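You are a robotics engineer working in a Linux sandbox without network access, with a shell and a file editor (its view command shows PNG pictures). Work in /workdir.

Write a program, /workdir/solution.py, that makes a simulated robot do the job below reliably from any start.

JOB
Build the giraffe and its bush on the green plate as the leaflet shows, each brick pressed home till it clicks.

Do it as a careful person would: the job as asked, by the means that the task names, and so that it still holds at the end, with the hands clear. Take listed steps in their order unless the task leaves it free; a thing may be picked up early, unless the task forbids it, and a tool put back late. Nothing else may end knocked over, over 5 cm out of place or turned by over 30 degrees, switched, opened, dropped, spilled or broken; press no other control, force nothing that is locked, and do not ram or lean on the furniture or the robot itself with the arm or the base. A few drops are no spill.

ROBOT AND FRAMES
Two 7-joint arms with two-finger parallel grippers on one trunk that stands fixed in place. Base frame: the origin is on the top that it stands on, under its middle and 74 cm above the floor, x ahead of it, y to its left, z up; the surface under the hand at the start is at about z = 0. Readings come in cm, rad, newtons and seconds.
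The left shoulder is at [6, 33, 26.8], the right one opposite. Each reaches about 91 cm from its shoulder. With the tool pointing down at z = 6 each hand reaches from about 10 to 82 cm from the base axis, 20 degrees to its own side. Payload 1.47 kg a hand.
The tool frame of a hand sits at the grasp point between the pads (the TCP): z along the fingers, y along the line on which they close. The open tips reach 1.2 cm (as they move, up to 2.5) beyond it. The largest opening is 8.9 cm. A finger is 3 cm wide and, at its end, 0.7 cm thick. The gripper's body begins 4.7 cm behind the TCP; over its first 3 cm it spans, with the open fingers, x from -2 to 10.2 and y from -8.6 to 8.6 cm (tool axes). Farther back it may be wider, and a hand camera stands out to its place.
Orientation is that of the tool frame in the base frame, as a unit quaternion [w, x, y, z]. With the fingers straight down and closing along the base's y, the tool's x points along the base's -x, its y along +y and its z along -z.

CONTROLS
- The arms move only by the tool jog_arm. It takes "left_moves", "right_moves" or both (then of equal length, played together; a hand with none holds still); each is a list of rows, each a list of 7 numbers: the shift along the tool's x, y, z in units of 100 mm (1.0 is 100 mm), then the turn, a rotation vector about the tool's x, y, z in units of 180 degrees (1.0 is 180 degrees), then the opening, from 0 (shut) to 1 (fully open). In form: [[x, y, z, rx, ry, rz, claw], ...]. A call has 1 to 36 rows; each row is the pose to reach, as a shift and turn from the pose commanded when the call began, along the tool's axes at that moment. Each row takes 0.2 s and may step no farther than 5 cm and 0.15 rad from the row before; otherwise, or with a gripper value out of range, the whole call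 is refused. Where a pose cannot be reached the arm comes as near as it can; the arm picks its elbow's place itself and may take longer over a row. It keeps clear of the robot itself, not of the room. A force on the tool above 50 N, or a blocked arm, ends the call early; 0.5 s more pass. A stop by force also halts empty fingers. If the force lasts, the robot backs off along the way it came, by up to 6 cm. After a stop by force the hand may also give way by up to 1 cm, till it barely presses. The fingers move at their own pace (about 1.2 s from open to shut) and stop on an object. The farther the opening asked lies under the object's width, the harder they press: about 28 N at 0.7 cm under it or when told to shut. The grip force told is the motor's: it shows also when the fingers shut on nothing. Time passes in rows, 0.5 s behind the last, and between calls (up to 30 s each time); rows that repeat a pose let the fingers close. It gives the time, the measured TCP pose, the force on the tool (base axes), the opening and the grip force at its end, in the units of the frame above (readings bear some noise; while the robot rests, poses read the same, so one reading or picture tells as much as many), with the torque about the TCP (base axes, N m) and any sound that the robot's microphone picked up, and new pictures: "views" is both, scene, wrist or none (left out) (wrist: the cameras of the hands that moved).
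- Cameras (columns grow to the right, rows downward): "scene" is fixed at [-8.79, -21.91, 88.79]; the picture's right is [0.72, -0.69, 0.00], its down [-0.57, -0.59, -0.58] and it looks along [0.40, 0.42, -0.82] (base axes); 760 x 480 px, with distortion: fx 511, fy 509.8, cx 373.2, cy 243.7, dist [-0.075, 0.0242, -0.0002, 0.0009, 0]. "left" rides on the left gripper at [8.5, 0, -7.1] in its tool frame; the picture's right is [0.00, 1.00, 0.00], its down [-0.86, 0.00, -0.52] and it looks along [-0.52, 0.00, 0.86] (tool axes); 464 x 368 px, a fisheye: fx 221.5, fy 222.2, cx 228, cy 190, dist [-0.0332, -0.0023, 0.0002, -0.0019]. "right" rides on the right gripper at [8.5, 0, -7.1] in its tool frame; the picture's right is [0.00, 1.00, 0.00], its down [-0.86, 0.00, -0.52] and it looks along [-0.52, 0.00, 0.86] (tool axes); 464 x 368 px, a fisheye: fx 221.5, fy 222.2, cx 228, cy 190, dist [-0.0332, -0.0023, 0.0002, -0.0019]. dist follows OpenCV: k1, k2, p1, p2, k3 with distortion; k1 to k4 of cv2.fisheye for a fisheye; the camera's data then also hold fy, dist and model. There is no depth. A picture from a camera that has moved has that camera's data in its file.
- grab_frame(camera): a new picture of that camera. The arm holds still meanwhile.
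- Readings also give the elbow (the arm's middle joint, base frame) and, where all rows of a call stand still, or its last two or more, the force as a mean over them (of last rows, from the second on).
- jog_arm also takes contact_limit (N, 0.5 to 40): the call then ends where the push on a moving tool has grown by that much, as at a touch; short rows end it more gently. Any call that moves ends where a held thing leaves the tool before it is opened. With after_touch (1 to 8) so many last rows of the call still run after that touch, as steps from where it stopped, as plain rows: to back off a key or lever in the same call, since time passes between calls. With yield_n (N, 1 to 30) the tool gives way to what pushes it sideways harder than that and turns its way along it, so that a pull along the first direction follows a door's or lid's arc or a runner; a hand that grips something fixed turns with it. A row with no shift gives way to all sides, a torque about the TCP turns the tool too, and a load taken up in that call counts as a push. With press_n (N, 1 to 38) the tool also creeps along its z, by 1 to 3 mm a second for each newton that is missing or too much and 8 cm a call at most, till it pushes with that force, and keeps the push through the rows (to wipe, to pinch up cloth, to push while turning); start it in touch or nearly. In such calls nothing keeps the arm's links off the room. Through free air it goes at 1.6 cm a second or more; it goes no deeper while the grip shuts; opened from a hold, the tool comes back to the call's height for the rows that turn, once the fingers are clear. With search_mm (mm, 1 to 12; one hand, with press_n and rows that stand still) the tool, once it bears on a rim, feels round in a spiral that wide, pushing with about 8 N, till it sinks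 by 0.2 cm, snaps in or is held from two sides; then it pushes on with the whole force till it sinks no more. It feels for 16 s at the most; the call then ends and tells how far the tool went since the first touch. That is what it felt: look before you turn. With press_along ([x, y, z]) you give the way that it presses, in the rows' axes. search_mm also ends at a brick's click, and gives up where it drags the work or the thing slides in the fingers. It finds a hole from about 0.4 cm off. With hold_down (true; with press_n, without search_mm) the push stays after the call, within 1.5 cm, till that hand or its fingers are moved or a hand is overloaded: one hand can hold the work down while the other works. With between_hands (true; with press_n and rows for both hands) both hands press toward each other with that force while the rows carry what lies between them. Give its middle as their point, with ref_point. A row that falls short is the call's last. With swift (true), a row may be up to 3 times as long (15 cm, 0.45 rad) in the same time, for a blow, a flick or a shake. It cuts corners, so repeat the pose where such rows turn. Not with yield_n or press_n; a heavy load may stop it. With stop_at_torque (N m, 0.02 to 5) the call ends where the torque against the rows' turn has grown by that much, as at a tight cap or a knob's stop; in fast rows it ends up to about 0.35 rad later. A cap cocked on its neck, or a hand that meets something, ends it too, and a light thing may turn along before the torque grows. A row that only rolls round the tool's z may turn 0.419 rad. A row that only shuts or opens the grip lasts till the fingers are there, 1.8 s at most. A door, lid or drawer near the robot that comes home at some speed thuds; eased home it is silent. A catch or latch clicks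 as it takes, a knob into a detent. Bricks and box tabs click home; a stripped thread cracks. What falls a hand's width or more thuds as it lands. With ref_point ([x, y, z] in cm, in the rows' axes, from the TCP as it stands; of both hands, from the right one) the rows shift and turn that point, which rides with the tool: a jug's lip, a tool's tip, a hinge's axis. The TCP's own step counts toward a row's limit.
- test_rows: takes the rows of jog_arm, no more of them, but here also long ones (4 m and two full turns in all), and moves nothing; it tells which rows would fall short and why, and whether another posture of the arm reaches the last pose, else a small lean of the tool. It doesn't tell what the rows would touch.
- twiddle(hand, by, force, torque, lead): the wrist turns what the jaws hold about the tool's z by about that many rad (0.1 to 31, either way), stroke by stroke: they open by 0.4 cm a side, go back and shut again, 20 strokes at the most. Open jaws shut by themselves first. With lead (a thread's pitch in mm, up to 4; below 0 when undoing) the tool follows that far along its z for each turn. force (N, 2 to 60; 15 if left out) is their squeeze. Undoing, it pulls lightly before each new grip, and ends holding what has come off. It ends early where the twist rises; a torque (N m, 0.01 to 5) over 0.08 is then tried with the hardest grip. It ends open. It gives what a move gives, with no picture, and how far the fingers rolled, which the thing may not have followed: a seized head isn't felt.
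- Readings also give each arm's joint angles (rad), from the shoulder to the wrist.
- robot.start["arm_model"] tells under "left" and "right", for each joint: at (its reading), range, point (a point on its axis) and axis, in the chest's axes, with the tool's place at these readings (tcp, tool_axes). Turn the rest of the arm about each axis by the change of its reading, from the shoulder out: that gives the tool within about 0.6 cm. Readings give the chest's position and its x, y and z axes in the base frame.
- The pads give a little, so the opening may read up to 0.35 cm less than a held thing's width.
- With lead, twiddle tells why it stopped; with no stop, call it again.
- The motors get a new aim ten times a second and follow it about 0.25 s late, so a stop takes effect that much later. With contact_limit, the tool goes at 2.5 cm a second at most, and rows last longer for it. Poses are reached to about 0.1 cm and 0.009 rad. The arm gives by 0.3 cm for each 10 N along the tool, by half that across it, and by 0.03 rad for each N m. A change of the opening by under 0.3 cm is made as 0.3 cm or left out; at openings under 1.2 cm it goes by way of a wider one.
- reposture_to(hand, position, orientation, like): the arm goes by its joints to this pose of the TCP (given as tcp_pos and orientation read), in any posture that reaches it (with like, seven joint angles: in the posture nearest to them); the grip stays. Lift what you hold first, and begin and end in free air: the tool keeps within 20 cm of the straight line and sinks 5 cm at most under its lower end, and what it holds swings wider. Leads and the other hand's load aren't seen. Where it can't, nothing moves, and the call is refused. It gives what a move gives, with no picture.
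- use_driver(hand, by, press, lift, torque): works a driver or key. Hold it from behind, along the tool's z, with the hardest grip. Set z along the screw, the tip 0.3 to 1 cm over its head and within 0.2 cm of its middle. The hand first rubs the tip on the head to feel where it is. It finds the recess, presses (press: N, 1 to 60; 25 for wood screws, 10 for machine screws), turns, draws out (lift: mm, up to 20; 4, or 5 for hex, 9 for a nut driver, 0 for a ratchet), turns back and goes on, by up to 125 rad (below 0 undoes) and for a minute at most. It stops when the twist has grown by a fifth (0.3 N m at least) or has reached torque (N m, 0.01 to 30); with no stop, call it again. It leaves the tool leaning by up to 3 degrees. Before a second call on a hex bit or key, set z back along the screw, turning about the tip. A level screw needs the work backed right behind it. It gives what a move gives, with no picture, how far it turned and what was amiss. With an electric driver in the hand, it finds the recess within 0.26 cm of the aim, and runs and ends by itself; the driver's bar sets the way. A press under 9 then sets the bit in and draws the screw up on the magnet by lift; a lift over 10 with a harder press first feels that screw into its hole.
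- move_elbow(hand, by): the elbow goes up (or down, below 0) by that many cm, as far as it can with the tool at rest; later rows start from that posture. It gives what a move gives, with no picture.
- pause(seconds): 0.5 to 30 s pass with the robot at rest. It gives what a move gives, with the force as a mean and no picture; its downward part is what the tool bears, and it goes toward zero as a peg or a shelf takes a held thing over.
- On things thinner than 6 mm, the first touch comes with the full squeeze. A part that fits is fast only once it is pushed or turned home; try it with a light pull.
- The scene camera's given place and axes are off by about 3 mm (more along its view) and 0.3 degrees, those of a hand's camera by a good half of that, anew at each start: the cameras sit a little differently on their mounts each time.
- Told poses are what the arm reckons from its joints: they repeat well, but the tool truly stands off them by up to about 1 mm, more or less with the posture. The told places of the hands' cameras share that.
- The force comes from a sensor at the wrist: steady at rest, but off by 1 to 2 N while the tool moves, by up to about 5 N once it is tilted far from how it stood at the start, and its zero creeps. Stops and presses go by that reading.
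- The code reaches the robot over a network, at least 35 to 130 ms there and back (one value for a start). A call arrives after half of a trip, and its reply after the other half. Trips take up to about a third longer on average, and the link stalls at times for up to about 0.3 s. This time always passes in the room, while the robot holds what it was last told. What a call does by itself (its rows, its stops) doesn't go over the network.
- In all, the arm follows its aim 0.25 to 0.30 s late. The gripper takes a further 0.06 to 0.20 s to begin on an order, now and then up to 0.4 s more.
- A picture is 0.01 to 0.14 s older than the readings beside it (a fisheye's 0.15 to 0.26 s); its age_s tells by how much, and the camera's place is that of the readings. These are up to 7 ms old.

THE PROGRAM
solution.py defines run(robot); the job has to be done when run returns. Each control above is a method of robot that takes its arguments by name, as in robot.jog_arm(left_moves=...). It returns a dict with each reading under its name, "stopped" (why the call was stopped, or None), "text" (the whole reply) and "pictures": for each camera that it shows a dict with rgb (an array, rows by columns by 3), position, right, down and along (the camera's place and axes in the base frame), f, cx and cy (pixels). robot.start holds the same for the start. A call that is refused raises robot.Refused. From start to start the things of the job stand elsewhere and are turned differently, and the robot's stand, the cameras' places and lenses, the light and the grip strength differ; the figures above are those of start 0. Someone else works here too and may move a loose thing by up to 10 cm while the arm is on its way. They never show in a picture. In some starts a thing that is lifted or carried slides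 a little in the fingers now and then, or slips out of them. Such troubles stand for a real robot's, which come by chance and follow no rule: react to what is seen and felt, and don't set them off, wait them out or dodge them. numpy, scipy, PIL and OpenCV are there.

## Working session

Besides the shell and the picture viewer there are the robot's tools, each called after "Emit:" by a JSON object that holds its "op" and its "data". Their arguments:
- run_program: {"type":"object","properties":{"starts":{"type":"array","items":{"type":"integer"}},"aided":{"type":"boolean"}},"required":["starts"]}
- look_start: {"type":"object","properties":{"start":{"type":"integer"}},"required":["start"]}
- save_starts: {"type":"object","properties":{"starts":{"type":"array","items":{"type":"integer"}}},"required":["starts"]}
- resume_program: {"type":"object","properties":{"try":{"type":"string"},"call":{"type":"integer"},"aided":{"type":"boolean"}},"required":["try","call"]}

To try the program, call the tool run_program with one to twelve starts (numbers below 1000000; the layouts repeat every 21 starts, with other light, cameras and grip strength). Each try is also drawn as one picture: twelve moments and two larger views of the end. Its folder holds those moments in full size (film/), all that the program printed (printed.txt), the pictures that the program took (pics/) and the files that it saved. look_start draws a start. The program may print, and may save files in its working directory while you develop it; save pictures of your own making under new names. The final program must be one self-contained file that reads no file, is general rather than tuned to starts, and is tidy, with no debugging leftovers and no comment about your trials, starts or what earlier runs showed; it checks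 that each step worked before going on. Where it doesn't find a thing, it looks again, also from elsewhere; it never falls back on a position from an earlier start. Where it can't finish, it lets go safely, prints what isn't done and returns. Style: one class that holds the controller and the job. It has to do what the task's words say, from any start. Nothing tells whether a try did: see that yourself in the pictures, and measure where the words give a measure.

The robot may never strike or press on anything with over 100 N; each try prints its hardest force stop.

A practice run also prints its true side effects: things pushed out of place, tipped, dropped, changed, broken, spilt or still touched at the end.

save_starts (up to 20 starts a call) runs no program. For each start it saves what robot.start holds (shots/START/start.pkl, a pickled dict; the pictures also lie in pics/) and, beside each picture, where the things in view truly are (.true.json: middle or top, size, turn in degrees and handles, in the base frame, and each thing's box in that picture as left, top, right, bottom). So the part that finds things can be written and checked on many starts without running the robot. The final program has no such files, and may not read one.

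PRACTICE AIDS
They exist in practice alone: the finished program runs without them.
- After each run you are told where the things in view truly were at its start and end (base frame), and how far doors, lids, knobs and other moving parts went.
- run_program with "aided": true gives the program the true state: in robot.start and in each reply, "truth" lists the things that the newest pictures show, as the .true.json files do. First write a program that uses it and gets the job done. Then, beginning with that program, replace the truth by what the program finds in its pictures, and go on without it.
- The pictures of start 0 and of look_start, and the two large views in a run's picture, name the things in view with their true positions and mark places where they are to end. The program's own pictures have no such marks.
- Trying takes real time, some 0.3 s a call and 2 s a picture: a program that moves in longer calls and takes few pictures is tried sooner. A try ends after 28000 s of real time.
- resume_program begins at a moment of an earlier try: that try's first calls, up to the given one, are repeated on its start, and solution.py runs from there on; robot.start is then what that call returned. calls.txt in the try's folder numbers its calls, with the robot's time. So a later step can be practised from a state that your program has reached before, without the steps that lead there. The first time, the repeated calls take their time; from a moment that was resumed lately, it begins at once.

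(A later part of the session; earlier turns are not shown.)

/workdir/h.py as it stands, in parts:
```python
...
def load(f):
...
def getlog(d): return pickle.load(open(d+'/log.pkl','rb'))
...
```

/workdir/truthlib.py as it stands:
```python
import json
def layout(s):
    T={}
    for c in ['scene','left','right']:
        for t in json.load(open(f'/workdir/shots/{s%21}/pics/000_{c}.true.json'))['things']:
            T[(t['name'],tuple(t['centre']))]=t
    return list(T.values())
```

```bash
cd /workdir && cat src/40_motion.py src/50_plan.py
```

```text
    # ------------------------------------------------------------------ moving

    def tool(self, hand=None):
        return self.told_tool(self.reply, hand or self.hand)

    def attitude(self, heading, pitch=0.0):
        """Fingers down and the camera's side toward heading; pitch swings the fingers that way."""
        return self.pose(turn=[0, 0, heading]) @ self.pose(turn=[np.pi, 0, 0]) @ self.pose(turn=[0, pitch, 0])

    def stance(self, hand, pose):
        """A tool pose as seen from its shoulder: radius, bearing, height, twist of the wrist, pitch."""
        x, y, z = pose[:3, 3] - SHOULDERS[hand]
        bearing, heading = np.arctan2(y, x), np.arctan2(pose[0, 1], -pose[1, 1])
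        return np.array([np.hypot(x, y), bearing, z, self.wrap(heading - bearing), np.arctan2(pose[2, 0], -pose[2, 2])])

    def stance_pose(self, hand, stance):
        radius, bearing, height, twist, pitch = stance
        place = SHOULDERS[hand] + [radius * np.cos(bearing), radius * np.sin(bearing), height]
        return self.pose(place) @ self.attitude(bearing + twist, pitch)

    def present_stance(self, hand):
        """The hand's stance, with the twist counted the way round that the wrist has turned."""
        stance, wrist = self.stance(hand, self.tool(hand)), SIDES[hand] * self.reply[hand + "_joint angles"][6]
        stance[3] = wrist + self.wrap(stance[3] - wrist)
        return stance

    def sweep(self, hand, stances):
        """Poses, a row apart, that lead through these stances."""
        poses = []
        for a, b in zip(stances, stances[1:]):
            radius, bearing, height, twist, pitch = b - a
            count = int(np.ceil(max(np.linalg.norm([radius, height, bearing * max(a[0], b[0])]) / 3.5,
                                    np.hypot(bearing + twist, pitch) / 0.13) - 0.02))
            poses += [self.stance_pose(hand, a + (b - a) * step / count) for step in range(1, count + 1)]
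        return poses or [self.stance_pose(hand, stances[-1])]

    def straight(self, start, goal, step=2.0):
        """Poses, a row apart, along a straight way."""
        shift, turn = self.between(start, goal)
        count = int(max(np.linalg.norm(shift) / step, np.linalg.norm(turn) / 0.1)) + 1
        return [start @ self.pose(shift * row / count, turn * row / count) for row in range(1, count + 1)]

    def rows(self, hand, poses, base=None):
        """The rows for poses, counted from base: the pose last commanded, which in free air is the measured one."""
        base, claw = self.tool(hand) if base is None else base, min(1.0, self.gaps[hand] / FULL_GAP)
        return [[*map(float, np.r_[shift / 10, turn / np.pi]), float(claw)]
                for shift, turn in (self.between(base, pose) for pose in poses)]

    def jog(self, hand, poses, base=None, **options):
        self.reply = self.robot.jog_arm(**{hand + "_moves": self.rows(hand, poses, base)}, **options)
        return self.reply

    def move(self, hand, poses, picture=False, **options):
        """Moves through poses and checks that the hand got there with what it holds."""
        poses = list(poses) + [poses[-1]] * 2 * picture
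        for first in range(0, len(poses), 36):
            part = poses[first:first + 36]
            if picture and first + 36 >= len(poses):
                options["views"] = "wrist"
            self.jog(hand, part, **options)
            self.check_hold()
            shift, turn = self.between(self.tool(hand), part[-1])
            if self.reply["stopped"] or np.linalg.norm(shift) > 0.7 or np.linalg.norm(turn) > 0.06:
                raise RuntimeError(f"the {hand} hand did not get through: {self.reply['stopped'] or 'out of reach'}")

    def check_hold(self):
        if self.held and self.reply[self.hand + "_finger_gap"] < 2 * self.held.shape.half[1] - 0.6:
            self.held = None
            raise RuntimeError("the brick has slipped out of the fingers")

    def set_gap(self, gap):
        self.gaps[self.hand] = gap
        return self.jog(self.hand, [self.tool()] * 2)[self.hand + "_finger_gap"]

    def view(self, hand):
        """What the hand's camera shows now."""
        if hand not in self.reply.get("pictures", {}):
            self.reply = {**self.reply, **self.robot.grab_frame(camera=hand)}
        return self.make_view(self.reply, hand)

    def obstacles(self, but=None):
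        """Points on all that a hand has to keep clear of."""
        things = self.standing() + [(brick.shape, brick.pose) for brick in self.bricks if brick is not but]
        points = [self.carry(pose, shape.skin) for shape, pose in things]
        for foot, radius in ((SHOULDERS["left"], 4.8), (SHOULDERS["right"], 4.8), (np.zeros(3), 5.5)):
            points += [self.ring(foot + [0, 0, z], radius if z > 1 else 6.3, 24)[:, :3] for z in range(1, 30, 2)]
        if self.leaflet is not None:
            ridge = [LEAFLET_RIDGE, 0, LEAFLET_HEIGHT]
            profile = np.vstack([np.linspace([-0.5, 0, 0], ridge, 20), np.linspace(ridge, [LEAFLET_DEPTH, 0, 0], 12)])
            across = np.linspace([0, -LEAFLET_WIDTH / 2 - 0.5, 0], [0, LEAFLET_WIDTH / 2 + 0.5, 0], 22)
            points.append(self.carry(self.leaflet, (profile[:, None] + across).reshape(-1, 3)))
        return np.vstack(points)

    def hand_boxes(self, gap, load=None):
        """The gripper's boxes, its body with a margin, and a box round the brick that it carries."""
        boxes = self.gripper_boxes(gap)
        boxes[8:] += [[-0.4] * 3, [0.4] * 3]
        if load is not None:
            corners = self.carry(load.pose, load.shape.corners)
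            boxes = np.vstack([boxes, [[corners.min(0), corners.max(0)]]])
        return boxes

    def clearance(self, poses, boxes, points):
        """How near the hand comes, at any of these poses, to the points or the table."""
        least, corners = 3.0, self.box_corners(boxes).reshape(-1, 3)
        low, high = corners.min(0) - least, corners.max(0) + least
        for pose in poses:
            local = self.within(pose, points)
            local = local[((local > low) & (local < high)).all(1)][:, None]
            apart = np.linalg.norm(np.maximum(np.maximum(boxes[:, 0] - local, local - boxes[:, 1]), 0), axis=2)
            least = min(apart.min(initial=least), self.carry(pose, corners)[:, 2].min())
            if least <= 0:
                break
        return least

    def reaches(self, hand, poses):
        """Whether the arm can follow these poses from where it is."""
        return "fall short" not in self.robot.test_rows(**{hand + "_moves": self.rows(hand, poses)})["text"]

    def route(self, hand, goal, inner, outer):
        """The lowest free way to goal that swings round the shoulder between two radii; None if there is none."""
        start, end = self.present_stance(hand), self.stance(hand, goal)
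        points = self.obstacles()
        boxes = self.hand_boxes(max(self.gaps[hand], self.reply[hand + "_finger_gap"]), self.held)
        at_start, at_goal = (self.clearance([pose], boxes, points) for pose in (self.tool(hand), goal))
        ways = [[start, end]] if np.linalg.norm(self.between(self.tool(hand), goal)[0]) < 3 else []
        for height in np.r_[np.arange(max(start[2], end[2]), 33, 3.5), 37.0]:
            ways.append([start, *([np.clip(radius, inner, outer), bearing, height, twist, pitch]
                                  for radius, bearing, _, twist, pitch in (start, end)), end])
        for way in ways if at_goal > 0 else []:
            poses = self.sweep(hand, np.array(way))
            if self.clearance(poses, boxes, points) >= max(0.05, min(1.5, at_start - 0.2, at_goal - 0.2)):
                return poses[:-1] + [goal]
        return None

    def follow(self, hand, poses, then=(), picture=True):
        """Follows a way stretch by stretch, with the elbow kept up; False where the arm would fall short."""
        stops = [*range(len(poses) - 6, 0, -14)][::-1] + [len(poses)]
        for first, last in zip([0] + stops, stops):
            if abs(self.reply[hand + "_joint angles"][2]) > 0.3:
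                self.reply = self.robot.move_elbow(hand=hand, by=30)
                self.check_hold()
            final = last == len(poses)
            if not self.reaches(hand, poses[first:last] + list(then) * final):
                return False
            self.move(hand, poses[first:last], picture and final)
        return True

    def travel(self, hand, goal, then=(), picture=True):
        """Takes a hand to goal; False if it finds no way there, or could not go on from there to then."""
        self.use(hand)
        for inner, outer in ((24, 58), (18, 66), (34, 34)):
            way = self.route(hand, goal, inner, outer)
            if way and self.follow(hand, way, then, picture):
                return True
            if way and np.linalg.norm(self.between(self.tool(hand), goal)[0]) < 22 and inner == 24:
                break
        return False

    def hover(self, hand, pose, height, picture=True):
        """Takes a hand over a pose that it is to go down to; notes the pose if it is beyond reach."""
        arrived = self.travel(hand, self.raised(pose, height), [pose], picture)
        if not arrived:
            self.beyond_reach.append((hand, pose))
        return arrived

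    def parking(self, hand):
        return self.stance_pose(hand, [42, 1.45 * SIDES[hand], 37, 0, 0])

    def park(self):
        if not self.travel(self.hand, self.parking(self.hand), picture=False):
            raise RuntimeError(f"the {self.hand} hand finds no way aside")

    def use(self, hand):
        """Makes this the hand at work, with the other one out of its way."""
        if hand != self.hand:
            self.park()
        self.hand = hand

    # ---------------------------------------------------------------- planning

    def grasp_pose(self, brick, heading, pitch, shift, width):
        """The tool pose with the pads on a brick that stands on the table, shifted along heading."""
        height = 0.7 * np.cos(pitch) + max(0.62, 0.3 + 1.6 * abs(np.sin(pitch)))
        middle = brick.pose[:3, 3] + [shift * np.cos(heading), shift * np.sin(heading), height]
        return self.pose(middle) @ self.attitude(heading, pitch) @ self.pose([0, 0, 0.7 - self.tip(width)])

    def square_headings(self, brick):
        """The headings at which the pads lie flat on a brick's sides."""
        count = 24 if brick.shape.name == "1x1 round" else max(2, brick.shape.twins)
        return self.yaw(brick.pose) + np.arange(count) * 2 * np.pi / count

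    def strain(self, hand, pose):
        """What a pose costs the arm; infinite where it is plainly out of reach."""
        radius, bearing, _, twist, pitch = self.stance(hand, pose)
        wrist = radius - 27 * np.sin(pitch) * np.cos(twist)
        across = np.hypot(pose[0, 3] - SHOULDERS[hand][0], pose[1, 3] + SHOULDERS[hand][1])
        if abs(twist) > MAX_TWIST or abs(bearing) > 1.75 or not 19 < wrist < 67 or across < 19:
            return np.inf
        for other, failed in self.beyond_reach:
            if other == hand and np.abs(pose - failed)[:3, 3].max() < 0.8 and np.abs(pose - failed)[:3, :3].max() < 0.14:
                return np.inf
        return 0.6 * abs(twist) + 1.5 * max(0, 22.5 - wrist) + 0.4 * max(0, wrist - 52) + 8 * max(0, abs(twist) - 2.5)

    def effort(self, hand, pose):
        """What it costs to bring a hand to a pose."""
        if hand != self.hand:
            return 22.0
        start, end = self.present_stance(hand), self.stance(hand, pose)
        apart = np.hypot(*(self.tool()[:2, 3] - pose[:2, 3]))
        return 0.05 * apart + 0.6 * abs(end[3] - start[3]) + 3 * (apart > 3 or abs(end[3] - start[3]) > 0.3)

    def grasp(self, hand, brick, heading, pitch=0.0, shift=0.0):
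        """A way to take a brick, with its cost; None if the hand has no room for it."""
        width = 2 * brick.shape.half[1]
        pose = self.grasp_pose(brick, heading, pitch, shift, width)
        strain = self.strain(hand, pose)
        if strain == np.inf:
            return None
        own = self.within(pose, self.carry(brick.pose, brick.shape.skin))
        span, points = 2 * np.abs(own[np.abs(own[:, 0]) < 2.2, 1]).max(), self.obstacles(but=brick)
        for slack, cost in ((1.5, 0), (1.0, 1), (0.6, 3)):
            gap = min(span + slack, FULL_GAP)
            room = self.clearance([pose, self.raised(pose, 1.5), self.raised(pose, 4)], self.hand_boxes(gap), points)
            if room > 0.17:
                cost += strain + self.effort(hand, pose) + 6 * max(0, 0.6 - room)
                return Record(hand=hand, brick=brick, pose=pose, gap=gap, cost=cost)
        return None

    def support(self, slot):
        """The middle of the studs that bear a slot's brick, on the plate."""
        studs = np.vstack([self.carry(place, shape.studs) for shape, place in self.model()])
        local = self.within(slot.place, studs)
        return studs[(np.abs(local[:, :2]) < slot.shape.half).all(1) & (np.abs(local[:, 2]) < 1)].mean(0)

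    def seats(self, hand, slot, hold):
        """The costs and tool poses that bring a brick held like that into a slot, the best first."""
        points, boxes = self.obstacles(), self.hand_boxes(2 * slot.shape.half[1] + 0.7)
        seats, support = [], self.carry(self.plate, self.support(slot))
        for twin in range(slot.shape.twins):
            place = self.spun(slot.place, twin * 2 * np.pi / slot.shape.twins)
            seat = self.plate @ place @ np.linalg.inv(hold)
            cost = self.strain(hand, seat) + 3 * np.hypot(*(seat[:3, 3] - support)[:2])
            if cost < np.inf and self.clearance([self.raised(seat, z) for z in (0.3, 2, PLACE_HOVER)], boxes, points) > 0.2:
                turn = abs(self.stance(hand, seat)[3] - self.present_stance(hand)[3])
                seats.append(Record(cost=cost + 0.3 * turn, tool=seat, place=place))
        return sorted(seats, key=lambda seat: seat.cost)

    def direct_grasps(self, slot, bricks):
        """The grasps from which a brick can go straight into the slot."""
        for hand, brick in product(SIDES, bricks):
            for heading, shift in product(self.square_headings(brick), (0, -0.7, 0.7)):
                if shift and brick.shape.half[0] > 1 and brick.shape.name != "2x3":
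                    continue
                grasp = self.grasp(hand, brick, heading, shift=shift)
                if grasp:
                    upright = brick.pose
                    if len(brick.shape.studs) == 1:
                        upright = self.spun(upright, heading - self.yaw(upright))
                    grasp.hold = np.linalg.inv(grasp.pose) @ upright
                    for seat in self.seats(hand, slot, grasp.hold):
                        yield Record(**{**vars(grasp), "cost": grasp.cost + seat.cost, "seat": seat.tool})

    def rough_grasps(self, bricks):
        """The grasps, also leaning or askew, that serve to set a brick down somewhere handier."""
        for hand, brick in product(SIDES, bricks):
            square, bearing = self.square_headings(brick)[::6 if len(brick.shape.studs) == 1 else 1], \
                self.stance(hand, brick.pose)[1]
            for heading in [*square, *(bearing + np.radians([0, -20, 20, -40, 40]))]:
                askew = 0 if brick.shape.form == "round" else np.abs(self.wrap(square - heading)).min()
                for pitch in np.radians([0, -15, -25, -35, 20]):
                    grasp = self.grasp(hand, brick, heading, pitch)
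                    if grasp:
                        grasp.cost += 16 + 6 * abs(pitch) + 7 * askew + 10 * (askew > 0.9)
                        grasp.hold, grasp.seat = np.linalg.inv(grasp.pose) @ brick.pose, None
                        yield grasp

    def plan_grasp(self, slot, bricks):
        """How to get one of these bricks: directly, by way of a better place, or after moving a neighbour."""
        neighbours = [other for other in self.bricks if all(other is not brick for brick in bricks)
                      and any(np.linalg.norm(other.pose[:3, 3] - brick.pose[:3, 3]) < 8 for brick in bricks)]
        grasps = list(self.direct_grasps(slot, bricks))
        if all(grasp.cost > 16 for grasp in grasps):
            grasps += self.rough_grasps(bricks)
        return min(grasps or self.rough_grasps(neighbours), key=lambda grasp: grasp.cost, default=None)

    def free_spots(self):
        """Tool poses that set the held brick down with room round it, the handiest first."""
        points, outline = self.obstacles(), cv2.convexHull(np.float32(self.table))
        size, spots = np.linalg.norm(self.held.shape.half), []
        for place in product(np.arange(8, 50, 1.5), np.arange(-60, 60, 1.5)):
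            if cv2.pointPolygonTest(outline, place, True) > -1:
                apart = np.linalg.norm(points[:, :2] - place, axis=1) - size
                room = (apart - 5 * (points[:, 2] > 3)).min()
                radius = min(np.linalg.norm(place - shoulder[:2]) for shoulder in SHOULDERS.values())
                if room > 0.8 and radius > 21:
                    spots.append((0.06 * np.linalg.norm(place - self.tool()[:2, 3]) + 2 * max(0, 3 - room)
                                  + 0.5 * max(0, 25 - radius), place))
        pitch = np.arctan2(*(self.held.pose[[0, 2], 2] * [1, -1]))
        for _, place in sorted(spots)[:40]:
            bearing = self.stance(self.hand, self.pose([*place, 0]))[1]
            for twist in (0, 0.8, -0.8):
                tool = self.attitude(bearing + twist, pitch)
                tool[:3, 3] = [*place, 0.05] - self.carry(tool, self.held.pose[:3, 3])
                if self.strain(self.hand, tool) < 6 and self.clearance(
                        [tool], self.hand_boxes(self.reply[self.hand + "_finger_gap"] + 1.5), points) > 0.25:
                    yield tool
```

```bash
cd /workdir && cat src/60_job.py; cat dev_tail.py mk.sh ed.py h.py
```

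```text
    # ----------------------------------------------------------------- looking

    def look(self):
        """Takes in the working hand's picture; gives the view and the model's fit in it."""
        view = self.view(self.hand)
        load = [(self.held.shape, view.tool @ self.held.pose)] if self.held else []
        scene = self.without(view, load)
        fit = self.find_model(scene)
        if fit and (self.plate is None or self.range(view, fit.pose) < 1.5 * view.eye[2, 3] + 4):
            self.plate = self.flat(fit.pose)
        if not self.held:
            self.note_bricks(scene)
        return view, fit

    def survey(self, radius=36.0):
        """Looks over the whole table with both hands, finds all things anew and parks the hands."""
        replies = []
        for hand in sorted(SIDES, key=lambda hand: SIDES[hand] * self.tool(hand)[1, 3]):
            self.gaps[hand] = FULL_GAP
            stance = self.present_stance(hand)
            for bearing in (-1.0, -0.4, 0.3, 1.0):
                goal = np.array([radius, bearing * SIDES[hand], SURVEY_HEIGHT, 0, 0])
                risen = np.r_[stance[:2], max(stance[2], SURVEY_HEIGHT), stance[3:]]
                self.move(hand, self.sweep(hand, [stance, risen, goal]), picture=True)
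                replies.append((hand, self.reply))
                stance = self.present_stance(hand)
            self.move(hand, self.straight(self.tool(hand), self.parking(hand), 3.5))
            if self.leaflet is None:
                self.calibrate(hand, [reply for _, reply in replies[-4:]])
        views = [self.make_view(reply, hand) for hand, reply in replies]
        self.bricks, self.leaflet = [], self.find_leaflet(views)
        fits = [(fit.score - 0.01 * self.range(view, fit.pose), fit.pose)
                for view, fit in zip(views, map(self.find_model, views)) if fit]
        if not fits or self.leaflet is None:
            raise RuntimeError("the plate or the leaflet is not to be seen")
        self.plate = self.flat(max(fits, key=lambda fit: fit[0])[1])
        if not self.built:
            self.plate = max(self.plate, self.spun(self.plate, np.pi), key=lambda plate: min(
                np.linalg.norm(self.carry(plate, [3.2, 1.6, 0]) - shoulder) for shoulder in SHOULDERS.values()))
        self.hand = min(SIDES, key=lambda hand: np.linalg.norm(self.plate[:3, 3] - SHOULDERS[hand]))
        for view in views:
            self.note_bricks(view)
        places = [brick.pose[:2, 3] for brick in self.bricks if brick.seen > 1]
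        self.table = np.vstack([self.table, *places, self.carry(self.plate, self.shapes["plate"].corners)[:, :2]])

    def look_at(self, place, heights):
        """Looks at a place from the first of these heights to which a hand finds a way."""
        hands = sorted(SIDES, key=lambda hand: np.linalg.norm(place - SHOULDERS[hand]) - 25 * (hand == self.hand))
        for hand, height, twist in product([self.hand] if self.held else hands, heights, (0, 1.2, -1.2)):
            radius, bearing = self.stance(hand, self.pose(place))[:2]
            if self.travel(hand, self.stance_pose(hand, [np.clip(radius, 22, 62), bearing, height, twist, 0])):
                return self.look()
        raise RuntimeError("no hand finds a way to look there")

    def find_bricks(self, slot):
        """The loose bricks for a slot; looks closer at doubtful ones and then everywhere while there is none."""
        visited, radii = [], [30.0, 44.0]
        while True:
            alike = [brick for brick in self.bricks if brick.colour == slot.colour]
            fitting = [brick for brick in alike if brick.shape is slot.shape and brick.seen > 1]
            doubtful = [brick for brick in alike if (brick.range > 27 or brick.seen < 2)
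                        and all(np.linalg.norm(brick.pose[:3, 3] - place) > 2 for place in visited)]
            if fitting:
                return fitting
            if doubtful:
                brick = min(doubtful, key=lambda brick: brick.merit - (brick.shape is slot.shape))
                visited.append(brick.pose[:3, 3])
                self.look_at(brick.pose[:3, 3], (12, 20, 30) if brick.seen > 1 else (30,))
            elif radii:
                self.survey(radii.pop(0))
                visited = []
            else:
                raise LookupError(f"no {slot.colour} {slot.shape.name} brick is to be found")

    def fit_held(self, view):
        """Measures how the brick sits in the fingers."""
        shape, last = self.held.shape, self.held.pose
        frame, turn = self.pose(last[:3, 3]), self.pose(-last[:3, 3]) @ last
        spin = 0.1 if shape.name == "2x2 round" else 2e-3

        def fit_from(shift, pitch, spread, reaches):
            return self.fit(view, view.tool @ frame @ self.pose(shift, [0, pitch, 0]),
                            lambda pose: self.visible_edges(view, pose, [(shape, turn)], [], view.clear), spread, reaches)

        best = fit_from([0, 0, 0], 0, [0.2, 0.03, 0.04, 2e-3, 4e-3, spin], (5, 3, 2, 1.5, 1.5))
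        if best.score < 0.7:
            for x, z, pitch in product((-0.3, 0, 0.3), (-0.3, 0.1, 0.5), (-0.15, 0, 0.15)):
                slid = fit_from([x, 0, z], pitch, [0.4, 0.03, 0.4, 2e-3, 0.15, spin], (5, 3, 2, 1.5, 1.5))
                slid.score -= 0.07
                best = max(best, slid, key=lambda fit: fit.score)
        self.held.score = best.score
        if best.score < 0.3:
            raise RuntimeError("the brick sits badly in the fingers")
        self.held.pose = np.linalg.inv(view.tool) @ best.pose @ turn

    # ------------------------------------------------------ taking and placing

    def fetch(self, slot):
        """Gets a brick for the slot into a hand, held so that it can go there."""
        for _ in range(20):
            grasp = self.plan_grasp(slot, self.find_bricks(slot))
            if grasp is None:
                break
            self.use(grasp.hand)
            self.gaps[self.hand] = grasp.gap
            shift, turn = self.between(self.tool(), self.raised(grasp.pose, PICK_HOVER))
            if np.linalg.norm(shift) > 2.5 or np.linalg.norm(turn) > 0.3 or grasp.brick.clock < self.reply["clock"]:
                if self.hover(self.hand, grasp.pose, PICK_HOVER):
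                    self.look()
                    if any(brick is grasp.brick for brick in self.bricks):
                        grasp.brick.seen = 1
                continue
            self.take(grasp)
            if grasp.seat is not None:
                return
            self.set_down()
        raise RuntimeError(f"no hand can get at a {slot.colour} {slot.shape.name} brick")

    def take(self, grasp):
        above = self.raised(grasp.pose, 2.4)
        self.move(self.hand, self.straight(self.tool(), above) + [above])
        self.move(self.hand, self.straight(self.tool(), grasp.pose, 0.5), contact_limit=8)
        gap, width = self.set_gap(0), 2 * grasp.brick.shape.half[1]
        self.forget([grasp.brick])
        if gap < width - 0.4 or (gap > width + 0.12 and grasp.seat is not None):
            self.let_go(grasp.gap)
            self.look()
            raise RuntimeError("the fingers did not close on the brick's sides")
        hold = np.linalg.inv(self.tool()) @ grasp.pose @ grasp.hold
        if grasp.seat is not None:
            hold = self.pose([hold[0, 3], 0, hold[2, 3]], Rotation.from_matrix(grasp.hold[:3, :3]).as_rotvec())
        self.held = Record(colour=grasp.brick.colour, shape=grasp.brick.shape, pose=hold)
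        self.move(self.hand, self.straight(self.tool(), self.raised(self.tool(), PICK_HOVER)))

    def let_go(self, gap, rise=PICK_HOVER):
        """Opens the fingers and rises, ending with a picture."""
        self.held = None
        self.set_gap(min(gap, FULL_GAP))
        self.move(self.hand, self.straight(self.tool(), self.raised(self.tool(), rise), 1.5), picture=True)

    def set_down(self):
        """Stands the held brick on a free spot."""
        gap = self.reply[self.hand + "_finger_gap"]
        for _, spot in zip(range(10), self.free_spots()):
            if self.hover(self.hand, spot, PICK_HOVER, picture=False):
                self.move(self.hand, self.straight(self.tool(), self.raised(spot, 1.0)))
                self.jog(self.hand, self.straight(self.tool(), self.raised(spot, -0.15), 0.15), contact_limit=4)
                self.bricks.append(Record(colour=self.held.colour, shape=self.held.shape, merit=0, seen=2, range=99,
                                          pose=self.flat(spot @ self.held.pose), clock=-1))
                self.let_go(gap + 1.5)
                self.look()
                return
        raise RuntimeError("there is no free spot to set the brick down")

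    def aim(self, place):
        """The tool pose that seats the held brick at a place on the plate, from one picture of both."""
        self.fit_held(self.view(self.hand))
        view, fit = self.look()
        if fit is None:
            return None
        return self.pose(self.carry(fit.pose, place[:3, 3]), [0, 0, self.yaw(fit.pose @ place)]) @ np.linalg.inv(self.held.pose)

    def hover_over(self, slot):
        """Brings the held brick over its slot, wherever the plate is now; gives the place and the seat."""
        for _ in range(5):
            seat = next((seat for seat in self.seats(self.hand, slot, self.held.pose)
                         if self.hover(self.hand, seat.tool, PLACE_HOVER)), None)
            if seat is None:
                raise RuntimeError("the brick cannot go to its place as it is held")
            tool = self.aim(seat.place)
            if tool is None:
                if self.look_at(self.plate[:3, 3], (SURVEY_HEIGHT,))[1] is None:
                    break
            elif np.linalg.norm(tool[:3, 3] - seat.tool[:3, 3]) < 1.2:
                return seat.place, tool
        raise RuntimeError("the plate is not where it was")

    def aside(self, slot):
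        """A small shift away from the bricks that stand beside a slot."""
        away = np.zeros(3)
        for other in self.built:
            apart = slot.place[:3, 3] - other.place[:3, 3]
            if abs(apart[2]) < 0.5 and np.linalg.norm(apart) < 2.1 * slot.shape.half[0]:
                away += apart / np.linalg.norm(apart)
        return self.pose(self.plate[:3, :3] @ away * 0.25)

    def line_up(self, place, seat):
        """Corrects by sight, just over the studs, till the brick stands true over its place."""
        for _ in range(4):
            self.move(self.hand, self.straight(self.tool(), self.raised(seat, PLACE_NEAR), 0.5), picture=True)
            last, seat = seat, self.aim(place)
            shift, turn = self.between(last, last if seat is None else seat)
            if seat is None or np.linalg.norm(shift) > 0.8:
                break
            if np.linalg.norm(shift[:2]) < 0.1 and np.linalg.norm(turn) < 0.015:
                return seat
        raise RuntimeError("the brick does not come to stand over its place")

    def press(self, seat, most, least=0.0):
        """Presses down over a pose, step by step, till it clicks or the force is at its most; counts the clicks.

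        The arm gives outward under the push, so each step leans inward and also
        yields to the sideways force that is left. At the end the push is taken off.
        """
        hand, clicks = self.hand, 0
        self.move(hand, self.straight(self.tool(), self.raised(seat, PLACE_NEAR - 0.1), 0.5))
        aim, rest = self.tool(), np.array(self.reply[hand + "_force"])
        inward = -np.r_[(seat[:2, 3] - SHOULDERS[hand][:2]) / self.stance(hand, seat)[0], 0]
        force, self.trace = np.zeros(3), []
        for _ in range(20):
            depth = 0.2 if force[2] < most - 6 else 0.12
            step = np.r_[0.012 * force[:2] + 0.6 * (seat - self.tool())[:2, 3] * (force[2] > 1), -depth]
            goal = self.pose(step + ARM_LEAN * depth * inward * (force[2] > 1)) @ aim
            self.jog(hand, self.straight(aim, goal, 0.11), base=aim)
            aim = self.tool() if self.reply["stopped"] else goal
            force = self.reply[hand + "_force"] - rest
            clicks += self.reply["text"].count("click")
            self.trace.append((*force, *(self.tool() - seat)[:3, 3], clicks))
            if force[2] > (least if clicks else most) or self.tool()[2, 3] < seat[2, 3] - 0.3:
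                break
        self.jog(hand, self.straight(aim, self.tool(), 0.5), base=aim)
        return clicks

    def place(self, slot):
        """Presses the held brick home in its slot."""
        place, seat = self.hover_over(slot)
        aside = self.aside(slot)
        above, near = aside @ self.raised(seat, PLACE_HOVER - 0.5), aside @ self.raised(seat, PLACE_NEAR)
        self.move(self.hand, self.straight(self.tool(), above, 1) + self.straight(above, near, 1))
        for attempt in range(4):
            seat = self.line_up(place, seat)
            if self.press(seat, 22, 22 if slot.shape.name == "2x6" else 0):
                self.built.append(slot)
                self.let_go(2 * slot.shape.half[1] + 0.8, PLACE_HOVER + 1)
                self.look()
                return
        raise RuntimeError("the brick does not click home")

    def run(self):
        self.survey()
        for slot in self.slots:
            self.fetch(slot)
            self.place(slot)
        self.park()


def run(robot):
    GiraffeBuilder(robot).run()


# ======================= development instrumentation =======================
import pickle, time, traceback
np.set_printoptions(precision=2, suppress=True, linewidth=200)
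_LOG = []; _OUT = []
def _say(*a): _OUT.append(' '.join(str(x) for x in a))
class _Robot:
    def __init__(s, r): s.r = r; s.start = r.start; s.Refused = r.Refused; s.n = 0; s.B = None
    def __getattr__(s, name):
        def call(**kw):
            s.n += 1
            try: out = getattr(s.r, name)(**kw)
            except s.r.Refused as e: _say('  REFUSED', name, e); raise
            B = s.B
            if name == 'test_rows':
                if 'fall short' in out['text']: _say('  test:', out['text'][:150].replace('\n', ' | '))
                return out
            _LOG.append(dict(out, n=s.n, call=name, state=dict(hand=B.hand, plate=B.plate, built=len(B.built), leaflet=B.leaflet,
                        held=B.held and (B.held.colour, B.held.shape.name, B.held.pose), mounts={h: m.copy() for h, m in B.mounts.items()},
                        bricks=[dict(vars(b), shape=b.shape.name) for b in B.bricks])))
            extra = [l for l in out['text'].split('\n') if not l.startswith(('left_', 'right_', 'chest', 'clock', 'head', 'left joints', 'right joints')) and 'picture' not in l]
            h = B.hand or 'left'
            if out.get('stopped') or any('heard' in l and 'click' not in l for l in extra): _say(f'  #{s.n} t{out["clock"]}', out.get('stopped') and out['stopped'][:110], [l for l in extra if 'heard' in l], np.array(out[h+'_tcp_pos']), 'F', out[h+'_force'], 'gap', out[h+'_finger_gap'])
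            return out
        return call
def _wrap(name, before=None, after=None):
    f = getattr(GiraffeBuilder, name, None)
    if f is None: return
    def g(self, *a, **k):
        if before: _say(before(self, *a, **k))
        try: r = f(self, *a, **k)
        except (RuntimeError, LookupError) as e:
            if not getattr(e, 'said', 0): e.said = 1; _say(f'!! #{self.robot.n} {name}: {e!r}')
            raise
        if after:
            t = after(self, r, *a, **k)
            if t: _say(t)
        return r
    setattr(GiraffeBuilder, name, g)
def _st(B, h, p): s = B.stance(h, p); return f'r{s[0]:.0f} psi{np.degrees(s[3]):.0f} p{np.degrees(s[4]):.0f}'
def _aim(B, r, place):
    if r is None: return '  aim: no model'
    sh, tu = B.between(B.tool(), r)
    return f'  #{B.robot.n} aim {sh} {np.degrees(tu)} held {B.held.pose[:3,3]} {getattr(B, "_sc", None)}'
def _fit(B, r, *a): B._sc = (round(float(getattr(B.held, 'score', 0)), 2), r and round(float(r.score), 2))
_wrap('find_model', after=_fit)
_wrap('survey', after=lambda B, r, *a: f'#{B.robot.n} survey plate {B.plate[:2,3]} {np.degrees(B.yaw(B.plate)):.0f} leaflet {B.leaflet[:2,3]} ' + str(sorted((b.colour[0]+b.shape.name+('?' if b.seen < 2 else '')) for b in B.bricks)))
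_wrap('fetch', before=lambda B, s: f'#{B.robot.n} t{B.reply["clock"]} cpu{time.process_time():.0f} STEP {len(B.built)} {s.colour} {s.shape.name}')
_wrap('plan_grasp', after=lambda B, g, *a: g and f'  #{B.robot.n} plan {g.hand} {g.brick.shape.name} {g.brick.pose[:2,3]} m{g.brick.merit:.2f} rg{g.brick.range:.0f} {_st(B, g.hand, g.pose)} gap{g.gap:.1f} cost{g.cost:.1f} ' + ('ROUGH' if g.seat is None else _st(B, g.hand, g.seat)))
_wrap('aim', after=_aim)
_wrap('press', after=lambda B, r, seat, force, *a, **k: f'  #{B.robot.n} press {force} -> {r} Fz {np.array(B.trace)[:,2].round(0)} z {np.array(B.trace)[:,5]} last {np.array(B.trace[-1])} maxlat {np.hypot(*np.array(B.trace)[:,:2].T).max():.1f}')
_wrap('look_at', before=lambda B, p, h: f'  #{B.robot.n} look_at {p} {h}')
for _n in ('take', 'set_down', 'place', 'hover_over', 'line_up', 'travel', 'move', 'find_bricks'): _wrap(_n)
_wrap('set_down', before=lambda B, *a: f'  #{B.robot.n} set_down')
def run(robot):
    R = _Robot(robot); B = R.B = GiraffeBuilder(R)
    try: B.run()
    except Exception: _say(traceback.format_exc()[-900:])
    _say(f'END built {len(B.built)} calls {R.n} t {B.reply["clock"]} cpu {time.process_time():.0f}')
    print(_OUT[-1], 'setbacks', sum(l.startswith('!!') for l in _OUT))
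    open('trace.txt', 'w').write('\n'.join(_OUT) + '\n'); pickle.dump(_LOG, open('log.pkl', 'wb'))
cat src/[0-7]*.py > final.py
if [ "$1" = final ]; then cp final.py solution.py; else cat final.py dev_tail.py > solution.py; fi
python -c "import solution" && wc -l final.py
import glob
def rep(a,b,n=1):
    hits=[f for f in glob.glob('/workdir/src/*.py') if a in open(f).read()]
    assert len(hits)==1,(hits,a[:70]); s=open(hits[0]).read(); assert n is None or s.count(a)==n,(s.count(a),a[:70]); open(hits[0],'w').write(s.replace(a,b))
def meth(name,new):
    import re
    for f in glob.glob('/workdir/src/*.py'):
        s=open(f).read(); m=re.search(r'(    @staticmethod\n)?    def '+name+r'\(.*?(?=\n    (?:@|def |# -)|\n\ndef |\Z)',s,re.S)
        if m: open(f,'w').write(s[:m.start()]+(new.strip('\n')+'\n' if new else '')+s[m.end()+(0 if new else 1):]); return
    raise KeyError(name)
import pickle,glob,time,sys
exec(''.join(open(f).read() for f in sorted(glob.glob('src/[0-7]*.py'))))
np.set_printoptions(precision=3,suppress=True,linewidth=200)
def builder(): return GiraffeBuilder(Record(start=None))
def load(f):
    L=pickle.load(open(f,'rb')); B=builder()
    R=[(r,h) for i,r in enumerate(L[1:],1) for h in ('left','right') if h in r['pictures'] and np.linalg.norm(np.subtract(r[h+'_tcp_pos'],L[i-1][h+'_tcp_pos']))>.5]
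    for h in ('left','right'):
        W=[r for r,k in R if k==h and r[h+'_finger_gap']>8][:4]
        if W: B.calibrate(h,W)
    V=[]
    for r,h in R: V.append(B.make_view(r,h)); V[-1].truth=r.get('truth'); V[-1].rgb=r['pictures'][h]['rgb']
    return B,V
def overlay(B,v,P,size=520,pad=8,box=None,r=20):
    uv=B.project(v,P); c=(uv.max(0)+uv.min(0))/2; w=(uv.max(0)-uv.min(0)).max()+2*pad
    if box: c=np.array(box[:2]);w=box[2]
    k=size/w; M=np.array([[k,0,size/2-k*c[0]],[0,k,size/2-k*c[1]]])
    im=cv2.warpAffine(v.rgb[...,::-1].astype(np.uint8),M,(size,size),flags=cv2.INTER_CUBIC)
    for p in uv: cv2.circle(im,tuple(np.int32((M@[*p,1])*16)),r,(255,0,255),-1,cv2.LINE_AA,4)
    return im
def sheet(ims,n,name='v/a.png'):
    ims=ims+[ims[0]*0]*(-len(ims)%n); cv2.imwrite(name,np.vstack([np.hstack(ims[i:i+n]) for i in range(0,len(ims),n)]))
def bgr(v): return v.rgb[...,::-1].astype(np.uint8).copy()
def outline(im,m,c=(255,0,255)):
    cv2.drawContours(im,cv2.findContours(m.astype(np.uint8),cv2.RETR_LIST,cv2.CHAIN_APPROX_NONE)[0],-1,c,1); return im

from truthlib import layout
def kind(n):
    c='lime' if 'light' in n else n.split()[0]
    k='plate' if 'plate' in n else ('2x2 round' if c=='lime' else '1x1 round') if 'round' in n else {'two':'2x2','three':'2x3','six':'2x6'}[n.split()[1].split('-')[2]]+(' slope' if 'slope' in n else '')
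    return c,k
def tpose(B,t): return B.pose([*t['centre'][:2],t['foot_top_z'][0]],[0,0,np.radians(t['yaw'])])
def startview(s):
    r=pickle.load(open(f'shots/{s}/start.pkl','rb')); B=builder(); B.calibrate('right',[r]); v=B.make_view(r,'right'); v.truth=layout(s); return B,v
def lastrun(s=None,k=-1): return sorted(glob.glob('runs/*_start%s'%('*' if s is None else s)))[k]
def getlog(d): return pickle.load(open(d+'/log.pkl','rb'))
def restore(r):
    B=builder(); S=r['state']; B.reply=r; B.hand=S['hand']; B.plate=S['plate']; B.built=B.slots[:S['built']]; B.leaflet=S['leaflet']; B.mounts=S['mounts']
    B.bricks=[Record(**dict(b,shape=B.shapes[b['shape']])) for b in S['bricks']]
    B.held=S['held'] and Record(colour=S['held'][0],shape=B.shapes[S['held'][1]],pose=S['held'][2]); return B
def at(L,n): return next(r for r in L if r['n']>=n)
def pview(B,r,h=None):
    h=h or B.hand; v=B.make_view(r,h); v.rgb=r['pictures'][h]['rgb']; v.truth=r.get('truth'); return v
```

```bash
cd /workdir && ls runs && cut -c1-330 runs/012_start5/trace.txt | grep -v "test:" | sed -n 1,75p
```

```text
003_start19
004_start3
005_start1
006_start1
007_start1
008_start19
008_start20
008_start5
008_start8
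009_start5
010_start5
011_start5
012_start5
#10 survey plate [25.4  16.51] -23 leaflet [46.5 20. ] ['b1x1 round', 'b1x1 round', 'b2x2', 'b2x2', 'l2x2 round', 'o2x2', 'o2x2', 'o2x2', 'y2x2', 'y2x2', 'y2x2', 'y2x2 slope', 'y2x2 slope', 'y2x2 slope', 'y2x3', 'y2x3 slope', 'y2x6']
#10 t33.8 cpu6 STEP 0 lime 2x2 round
  #10 plan left 2x2 round [23.72 31.9 ] m1.95 rg48 r18 psi0 p-15 gap4.7 cost23.8 ROUGH
  #17 plan left 2x2 round [23.63 31.86] m2.05 rg17 r18 psi0 p-15 gap4.7 cost18.5 ROUGH
  #21 set_down
  #28 plan left 2x2 round [30.44 25.52] m2.04 rg17 r26 psi-1 p0 gap4.7 cost0.4 r27 psi24 p-0
  #34 aim [-0.03 -0.01  4.16] [0.25 0.08 0.12] held [ 0.02 -0.01  3.15] (0.68, 0.67)
  #36 aim [-0.09  0.08  0.73] [0.12 0.01 0.26] held [ 0.03 -0.01  3.15] (0.67, 0.68)
  #45 press 22 -> 1 Fz [ 0.  2.  5.  9.  9. 11. 18.] z [ 0.4   0.26  0.24  0.11  0.02 -0.04 -0.07] last [-2.6  -0.1  17.7  -0.04  0.   -0.07  1.  ] maxlat 2.6
#47 t90.4 cpu8 STEP 1 brown 2x2
  #47 plan left 2x2 [21.25 57.46] m1.79 rg42 r29 psi52 p0 gap4.7 cost6.9 r22 psi16 p0
  #52 plan left 2x2 [21.25 57.37] m1.85 rg18 r29 psi51 p0 gap4.7 cost1.5 r22 psi16 p-0
  #60 aim [-0.06 -0.01  4.13] [-0.02 -0.12  0.23] held [-0.08 -0.    3.1 ] (0.57, 0.82)
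  #62 aim [-0.06  0.1   0.72] [-0.02 -0.1  -0.29] held [-0.06 -0.01  3.09] (0.69, 0.74)
  #70 press 22 -> 1 Fz [ 0.  2.  5. 10. 10. 11.] z [ 0.4   0.28  0.25  0.2   0.09 -0.04] last [ 2.4   0.5  10.7  -0.02 -0.03 -0.04  1.  ] maxlat 2.5
#72 t126.2 cpu9 STEP 2 brown 2x2
  #72 plan left 2x2 [16.57 48.55] m1.79 rg47 r19 psi-15 p-15 gap4.7 cost23.5 ROUGH
  #76 plan left 2x2 [16.59 48.46] m2.10 rg17 r19 psi-16 p-15 gap4.7 cost18.7 ROUGH
  #80 set_down
  #89 plan left 2x2 [30.54 25.5 ] m2.12 rg17 r26 psi-0 p0 gap4.7 cost0.2 r28 psi12 p-0
  #95 aim [ 0.   -0.02  4.12] [0.02 0.11 0.22] held [-0.03 -0.    3.03] (0.59, 0.75)
  #97 aim [0.02 0.02 0.72] [ 0.    0.02 -0.24] held [-0.02 -0.    3.03] (0.69, 0.75)
  #108 press 22 -> 0 Fz [ 0.  2.  7. 12. 17. 18. 20. 22. 25.] z [0.49 0.34 0.34 0.34 0.34 0.33 0.31 0.3  0.3 ] last [ 1.8   1.2  25.1   0.07 -0.02  0.3   0.  ] maxlat 3.1
  #109 aim [-0.05 -0.05  0.76] [-0.4  -0.25  0.21] held [-0.02  0.    3.03] (0.56, 0.72)
  #117 press 22 -> 1 Fz [ 0.  0.  5.  8.  8. 11.] z [ 0.42  0.32  0.2   0.17 -0.02 -0.1 ] last [ 0.7   2.2  10.7  -0.02  0.01 -0.1   1.  ] maxlat 2.3
#119 t188.6 cpu12 STEP 3 yellow 2x2
  #119 plan left 2x2 [35.12 31.86] m2.16 rg18 r29 psi22 p0 gap4.7 cost4.8 r22 psi16 p0
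  #125 plan left 2x2 [35.12 31.79] m2.13 rg18 r29 psi22 p0 gap4.7 cost0.9 r22 psi16 p-0
  #133 aim [0.11 0.01 4.16] [ 0.45 -0.12  0.13] held [-0.06 -0.    3.04] (0.73, 0.78)
  #135 aim [-0.03 -0.05  0.71] [-0.04  0.31 -0.4 ] held [-0.04  0.    3.03] (0.72, 0.68)
  #146 press 22 -> 0 Fz [ 0.  4.  7. 11. 16. 17. 18. 21. 24.] z [0.47 0.42 0.43 0.43 0.42 0.41 0.38 0.37 0.34] last [ 0.5  -1.3  24.1   0.07 -0.02  0.34  0.  ] maxlat 4.1
  #147 aim [0.05 0.06 0.68] [ 0.14  0.01 -0.03] held [-0.08 -0.    3.02] (0.76, 0.69)
  #157 press 22 -> 1 Fz [-0.  1.  5.  7.  9. 10. 16. 18.] z [ 0.45  0.29  0.25  0.24  0.13 -0.03 -0.03 -0.04] last [-0.7  -0.4  18.2   0.03 -0.02 -0.04  1.  ] maxlat 2.9
#159 t236.7 cpu13 STEP 4 yellow 2x2
  #159 plan left 2x2 [22.12 -2.3 ] m1.68 rg27 r39 psi3 p0 gap4.7 cost4.4 r29 psi12 p-0
  #164 plan left 2x2 [22.2  51.13] m2.24 rg15 r24 psi35 p0 gap4.7 cost6.5 r29 psi12 p-0
  #171 plan left 2x2 [22.14 51.09] m2.24 rg18 r24 psi35 p0 gap4.7 cost0.6 r29 psi12 p0
  #180 aim [-0.05 -0.02  4.24] [0.32 0.37 0.05] held [-0.07 -0.    3.12] (0.72, 0.74)
  #182 aim [-0.03  0.05  0.8 ] [-0.25 -0.12  0.09] held [-0.06 -0.01  3.12] (0.73, 0.73)
  #193 press 22 -> 0 Fz [-0.  6.  9. 14. 17. 19. 20. 22. 24.] z [0.45 0.38 0.39 0.39 0.38 0.35 0.35 0.34 0.33] last [ 2.1   1.3  23.6   0.06  0.02  0.33  0.  ] maxlat 3.4
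  #194 aim [-0.14  0.07  0.88] [-0.05  2.23  0.26] held [-0.05 -0.01  3.03] (0.7, 0.66)
  #195 aim [-0.01 -0.05  0.79] [-0.23  0.16 -0.27] held [-0.04 -0.01  3.02] (0.76, 0.76)
  #205 press 22 -> 1 Fz [ 0.  3.  6.  7.  9. 13. 18. 19.] z [0.4  0.35 0.3  0.15 0.04 0.03 0.03 0.02] last [-0.3   1.   19.   -0.01  0.    0.02  1.  ] maxlat 2.3
#207 t296.4 cpu15 STEP 5 yellow 2x6
#217 survey plate [25.59 16.15] -23 leaflet [46.5 20. ] ['b1x1 round', 'b1x1 round', 'o2x2', 'o2x2', 'o2x2', 'y2x2', 'y2x2', 'y2x2 slope', 'y2x2 slope', 'y2x3', 'y2x3 slope', 'y2x6']
  #217 plan left 2x6 [ 26.15 -14.96] m2.11 rg42 r52 psi20 p0 gap4.7 cost8.2 r25 psi14 p0
  #227 plan left 2x6 [ 26.18 -14.99] m2.32 rg18 r52 psi19 p0 gap4.7 cost0.4 r25 psi14 p0
  #237 aim [ 0.34 -0.04  4.18] [-0.06  0.32  0.46] held [-0.09  0.    3.08] (0.73, 0.76)
  #239 aim [-0.06  0.03  0.72] [-0.04 -0.11 -0.24] held [-0.09  0.    3.07] (0.76, 0.67)
  #251 press 22 -> 1 Fz [ 0.  3.  7. 11. 12. 18. 15. 16. 20. 23.] z [ 0.48  0.39  0.39  0.37  0.27  0.25  0.1   0.01 -0.01 -0.01] last [-1.    0.2  23.1   0.01 -0.02 -0.01  1.  ] maxlat 2.4
#253 t377.5 cpu21 STEP 6 yellow 2x2 slope
  #253 plan left 2x2 slope [38.76 42.7 ] m2.13 rg39 r34 psi-141 p0 gap4.7 cost7.7 r23 psi16 p-0
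  #258 plan left 2x2 slope [38.76 42.66] m2.04 rg18 r34 psi-141 p0 gap4.7 cost2.5 r23 psi16 p0
  #267 aim [-0.03  0.01  4.12] [ 0.2  -0.18  0.06] held [-0.04  0.    3.04] (0.65, 0.81)
  #269 aim [0.01 0.01 0.73] [ 0.17 -0.3  -0.01] held [-0.04  0.    3.04] (0.61, 0.77)
  #280 press 22 -> 0 Fz [-0.  3.  7. 10. 15. 18. 20. 21. 24.] z [0.41 0.35 0.35 0.35 0.35 0.34 0.33 0.33 0.32] last [ 0.8   1.5  24.4   0.01 -0.03  0.32  0.  ] maxlat 2.3
  #281 aim [-0.08 -0.01  0.75] [ 0.08 -0.18 -0.19] held [-0.03  0.    3.04] (0.63, 0.73)
  #291 press 22 -> 0 Fz [ 0.  1.  7. 11. 14. 16. 20. 24.] z [0.53 0.38 0.38 0.38 0.37 0.37 0.37 0.37] last [-1.2   2.   23.5   0.01 -0.03  0.37  0.  ] maxlat 2.8
  #292 aim [0.03 0.01 0.67] [-0.21  0.11 -0.21] held [-0.04  0.    3.04] (0.64, 0.74)
  #302 press 22 -> 0 Fz [ 0.  3.  7.  8. 15. 16. 20. 24.] z [0.47 0.38 0.38 0.38 0.38 0.38 0.37 0.37] last [ 0.1   2.3  23.9   0.01 -0.03  0.37  0.  ] maxlat 2.5
  #303 aim [-0.03 -0.03  0.76] [-0.32 -0.46  0.12] held [-0.04  0.    3.04] (0.63, 0.74)
  #313 press 22 -> 1 Fz [-0.  2.  4.  8.  9. 10. 14. 18.] z [ 0.42  0.29  0.27  0.23  0.06 -0.04 -0.04 -0.06] last [ 1.    4.   18.3  -0.02  0.04 -0.06  1.  ] maxlat 4.1
#315 t455.6 cpu24 STEP 7 orange 2x2
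  #315 plan left 2x2 [29.45 41.96] m2.10 rg18 r25 psi-18 p0 gap4.7 cost4.9 r26 psi14 p0
  #319 plan left 2x2 [29.42 41.89] m2.21 rg18 r25 psi-18 p0 gap4.7 cost0.5 r26 psi14 p0
  #327 aim [-0.02 -0.01  4.23] [-0.05 -0.24 -0.45] held [0.01 0.   3.1 ] (0.66, 0.73)
  #329 aim [-0.05  0.    0.71] [-0.06  0.22  0.02] held [0.02 0.   3.1 ] (0.67, 0.68)
  #337 press 22 -> 1 Fz [0. 1. 5. 8. 9. 8.] z [ 0.49  0.3   0.28  0.25  0.14 -0.01] last [ 2.4  -1.2   8.3  -0.   -0.02 -0.01  1.  ] maxlat 2.7
#339 t486.9 cpu26 STEP 8 yellow 2x2
  #339 plan left 2x2 [41.3  48.86] m2.19 rg18 r39 psi23 p0 gap4.7 cost5.2 r29 psi12 p-0
  #343 plan left 2x2 [41.2  48.85] m2.23 rg18 r39 psi23 p0 gap4.7 cost0.4 r29 psi12 p-0
  #351 aim [0.06 0.12 4.11] [-0.05 -0.26 -0.01] held [-0.03  0.    3.06] (0.76, 0.68)
  #353 aim [-0.09  0.02  0.78] [-0.07  0.17  0.01] held [-0.03 -0.    3.06] (0.8, 0.72)
  #363 press 22 -> 0 Fz [ 0.  5.  8. 12. 16. 17. 20. 24.] z [0.48 0.38 0.37 0.37 0.37 0.36 0.34 0.33] last [-1.9  -1.2  23.8   0.02 -0.03  0.33  0.  ] maxlat 3.0
  #364 aim [-0.06  0.09  0.81] [ 0.36 -0.03 -0.07] held [-0.03  0.    3.05] (0.78, 0.71)
```

```bash
cd /workdir && sed -n 1,12p runs/012_start5/calls.txt | cut -c1-200; python - <<'E'
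from h import *
L=getlog('runs/012_start5')
r=L[60]
print(r['text'])
print(r.keys())
print(r['left_tcp_pos'],r['left_orientation'],r['left_joint angles'],r['left_force'])
import pickle
s=pickle.load(open('shots/5/start.pkl','rb'))
print(s['arm_model']['left'])
E
```

```text
1 4.8 s jog_arm
2 7.3 s jog_arm
3 10.2 s jog_arm
4 12.9 s jog_arm
5 15.0 s jog_arm
6 23.0 s jog_arm
7 25.4 s jog_arm
8 28.3 s jog_arm
9 31.0 s jog_arm
10 33.8 s jog_arm
11 39.0 s test_rows
12 41.9 s jog_arm
clock: 122.6
left_tcp_pos: [23.27, 19.16, 3.75]
left_orientation: [0.002, 0.98, -0.199, 0.001]
left_force: [-0.2, 0.0, 0.7]
left_wrist_torque: [-0.04, 0.01, -0.02]
left_finger_gap: 3.17
left_gripper_force: 28.0
left_joint angles: [0.466, -0.456, 0.321, 3.114, 0.311, 0.48, 0.079]
left_elbow: [-2.29, 35.3, 55.3]
right_tcp_pos: [11.04, -74.74, 37.04]
right_orientation: [0.002, 0.75, -0.662, 0.002]
right_force: [0.0, 0.3, 0.0]
right_wrist_torque: [-0.04, -0.01, -0.01]
right_finger_gap: 8.88
right_gripper_force: 0.1
right_joint angles: [-0.358, -0.344, -0.895, 1.831, -0.267, 1.529, 0.234]
right_elbow: [-1.8, -34.51, 55.5]
left joints allow a turn about the tool's z of: [4.014, -1.047]
chest position: [-0.01, 0.0, 26.8]
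chest axes: [[1.0, 0.0, 0.0], [0.0, 1.0, 0.0], [0.0, 0.0, 1.0]]
dict_keys(['stopped', 'text', 'clock', 'left_tcp_pos', 'left_orientation', 'left_force', 'left_wrist_torque', 'left_finger_gap', 'left_gripper_force', 'left_joint angles', 'left_elbow', 'right_tcp_pos', 'right_orientation', 'right_force', 'right_wrist_torque', 'right_finger_gap', 'right_gripper_force', 'right_joint angles', 'right_elbow', "left joints allow a turn about the tool's z of", 'chest position', 'chest axes', 'truth', 'pictures', 'n', 'call', 'state'])
[23.27, 19.16, 3.75] [0.002, 0.98, -0.199, 0.001] [0.466, -0.456, 0.321, 3.114, 0.311, 0.48, 0.079] [-0.2, 0.0, 0.7]
{'at': [-1.53205, -0.25709, -0.01606, 2.18009, -0.00436, 1.21789, 1.59506], 'range': [[-3.05433, 3.05433], [-2.02458, 2.05949], [-3.05433, 3.05433], [-0.05236, 3.15905], [-3.05433, 3.05433], [-1.65806, 3.10669], [-3.05433, 3.05433]], 'point': [[6.0, 33.0, 0.0], [6.0, 33.0, 0.0], [5.71, 25.56, 28.34], [5.82, 30.63, 29.68], [6.65, 65.44, 25.13], [6.65, 65.44, 25.13], [6.84, 73.05, 15.44]], 'axis': [[0.0, 0.0, -1.0], [-0.9993, 0.0387, 0.0], [0.0098, 0.254, -0.9671], [-0.9997, 0.0231, -0.0041], [-0.0231, -0.9383, 0.345], [-0.9997, 0.0246, -0.0001], [-0.0001, -0.0006, 1.0]], 'slides': [False, False, False, False, False, False, False], 'tcp': [6.84, 73.06, 0.46], 'tool_axes': [[-1.0, 0.0004, -0.0001], [0.0004, 1.0, 0.0006], [0.0001, 0.0006, -1.0]]}
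```

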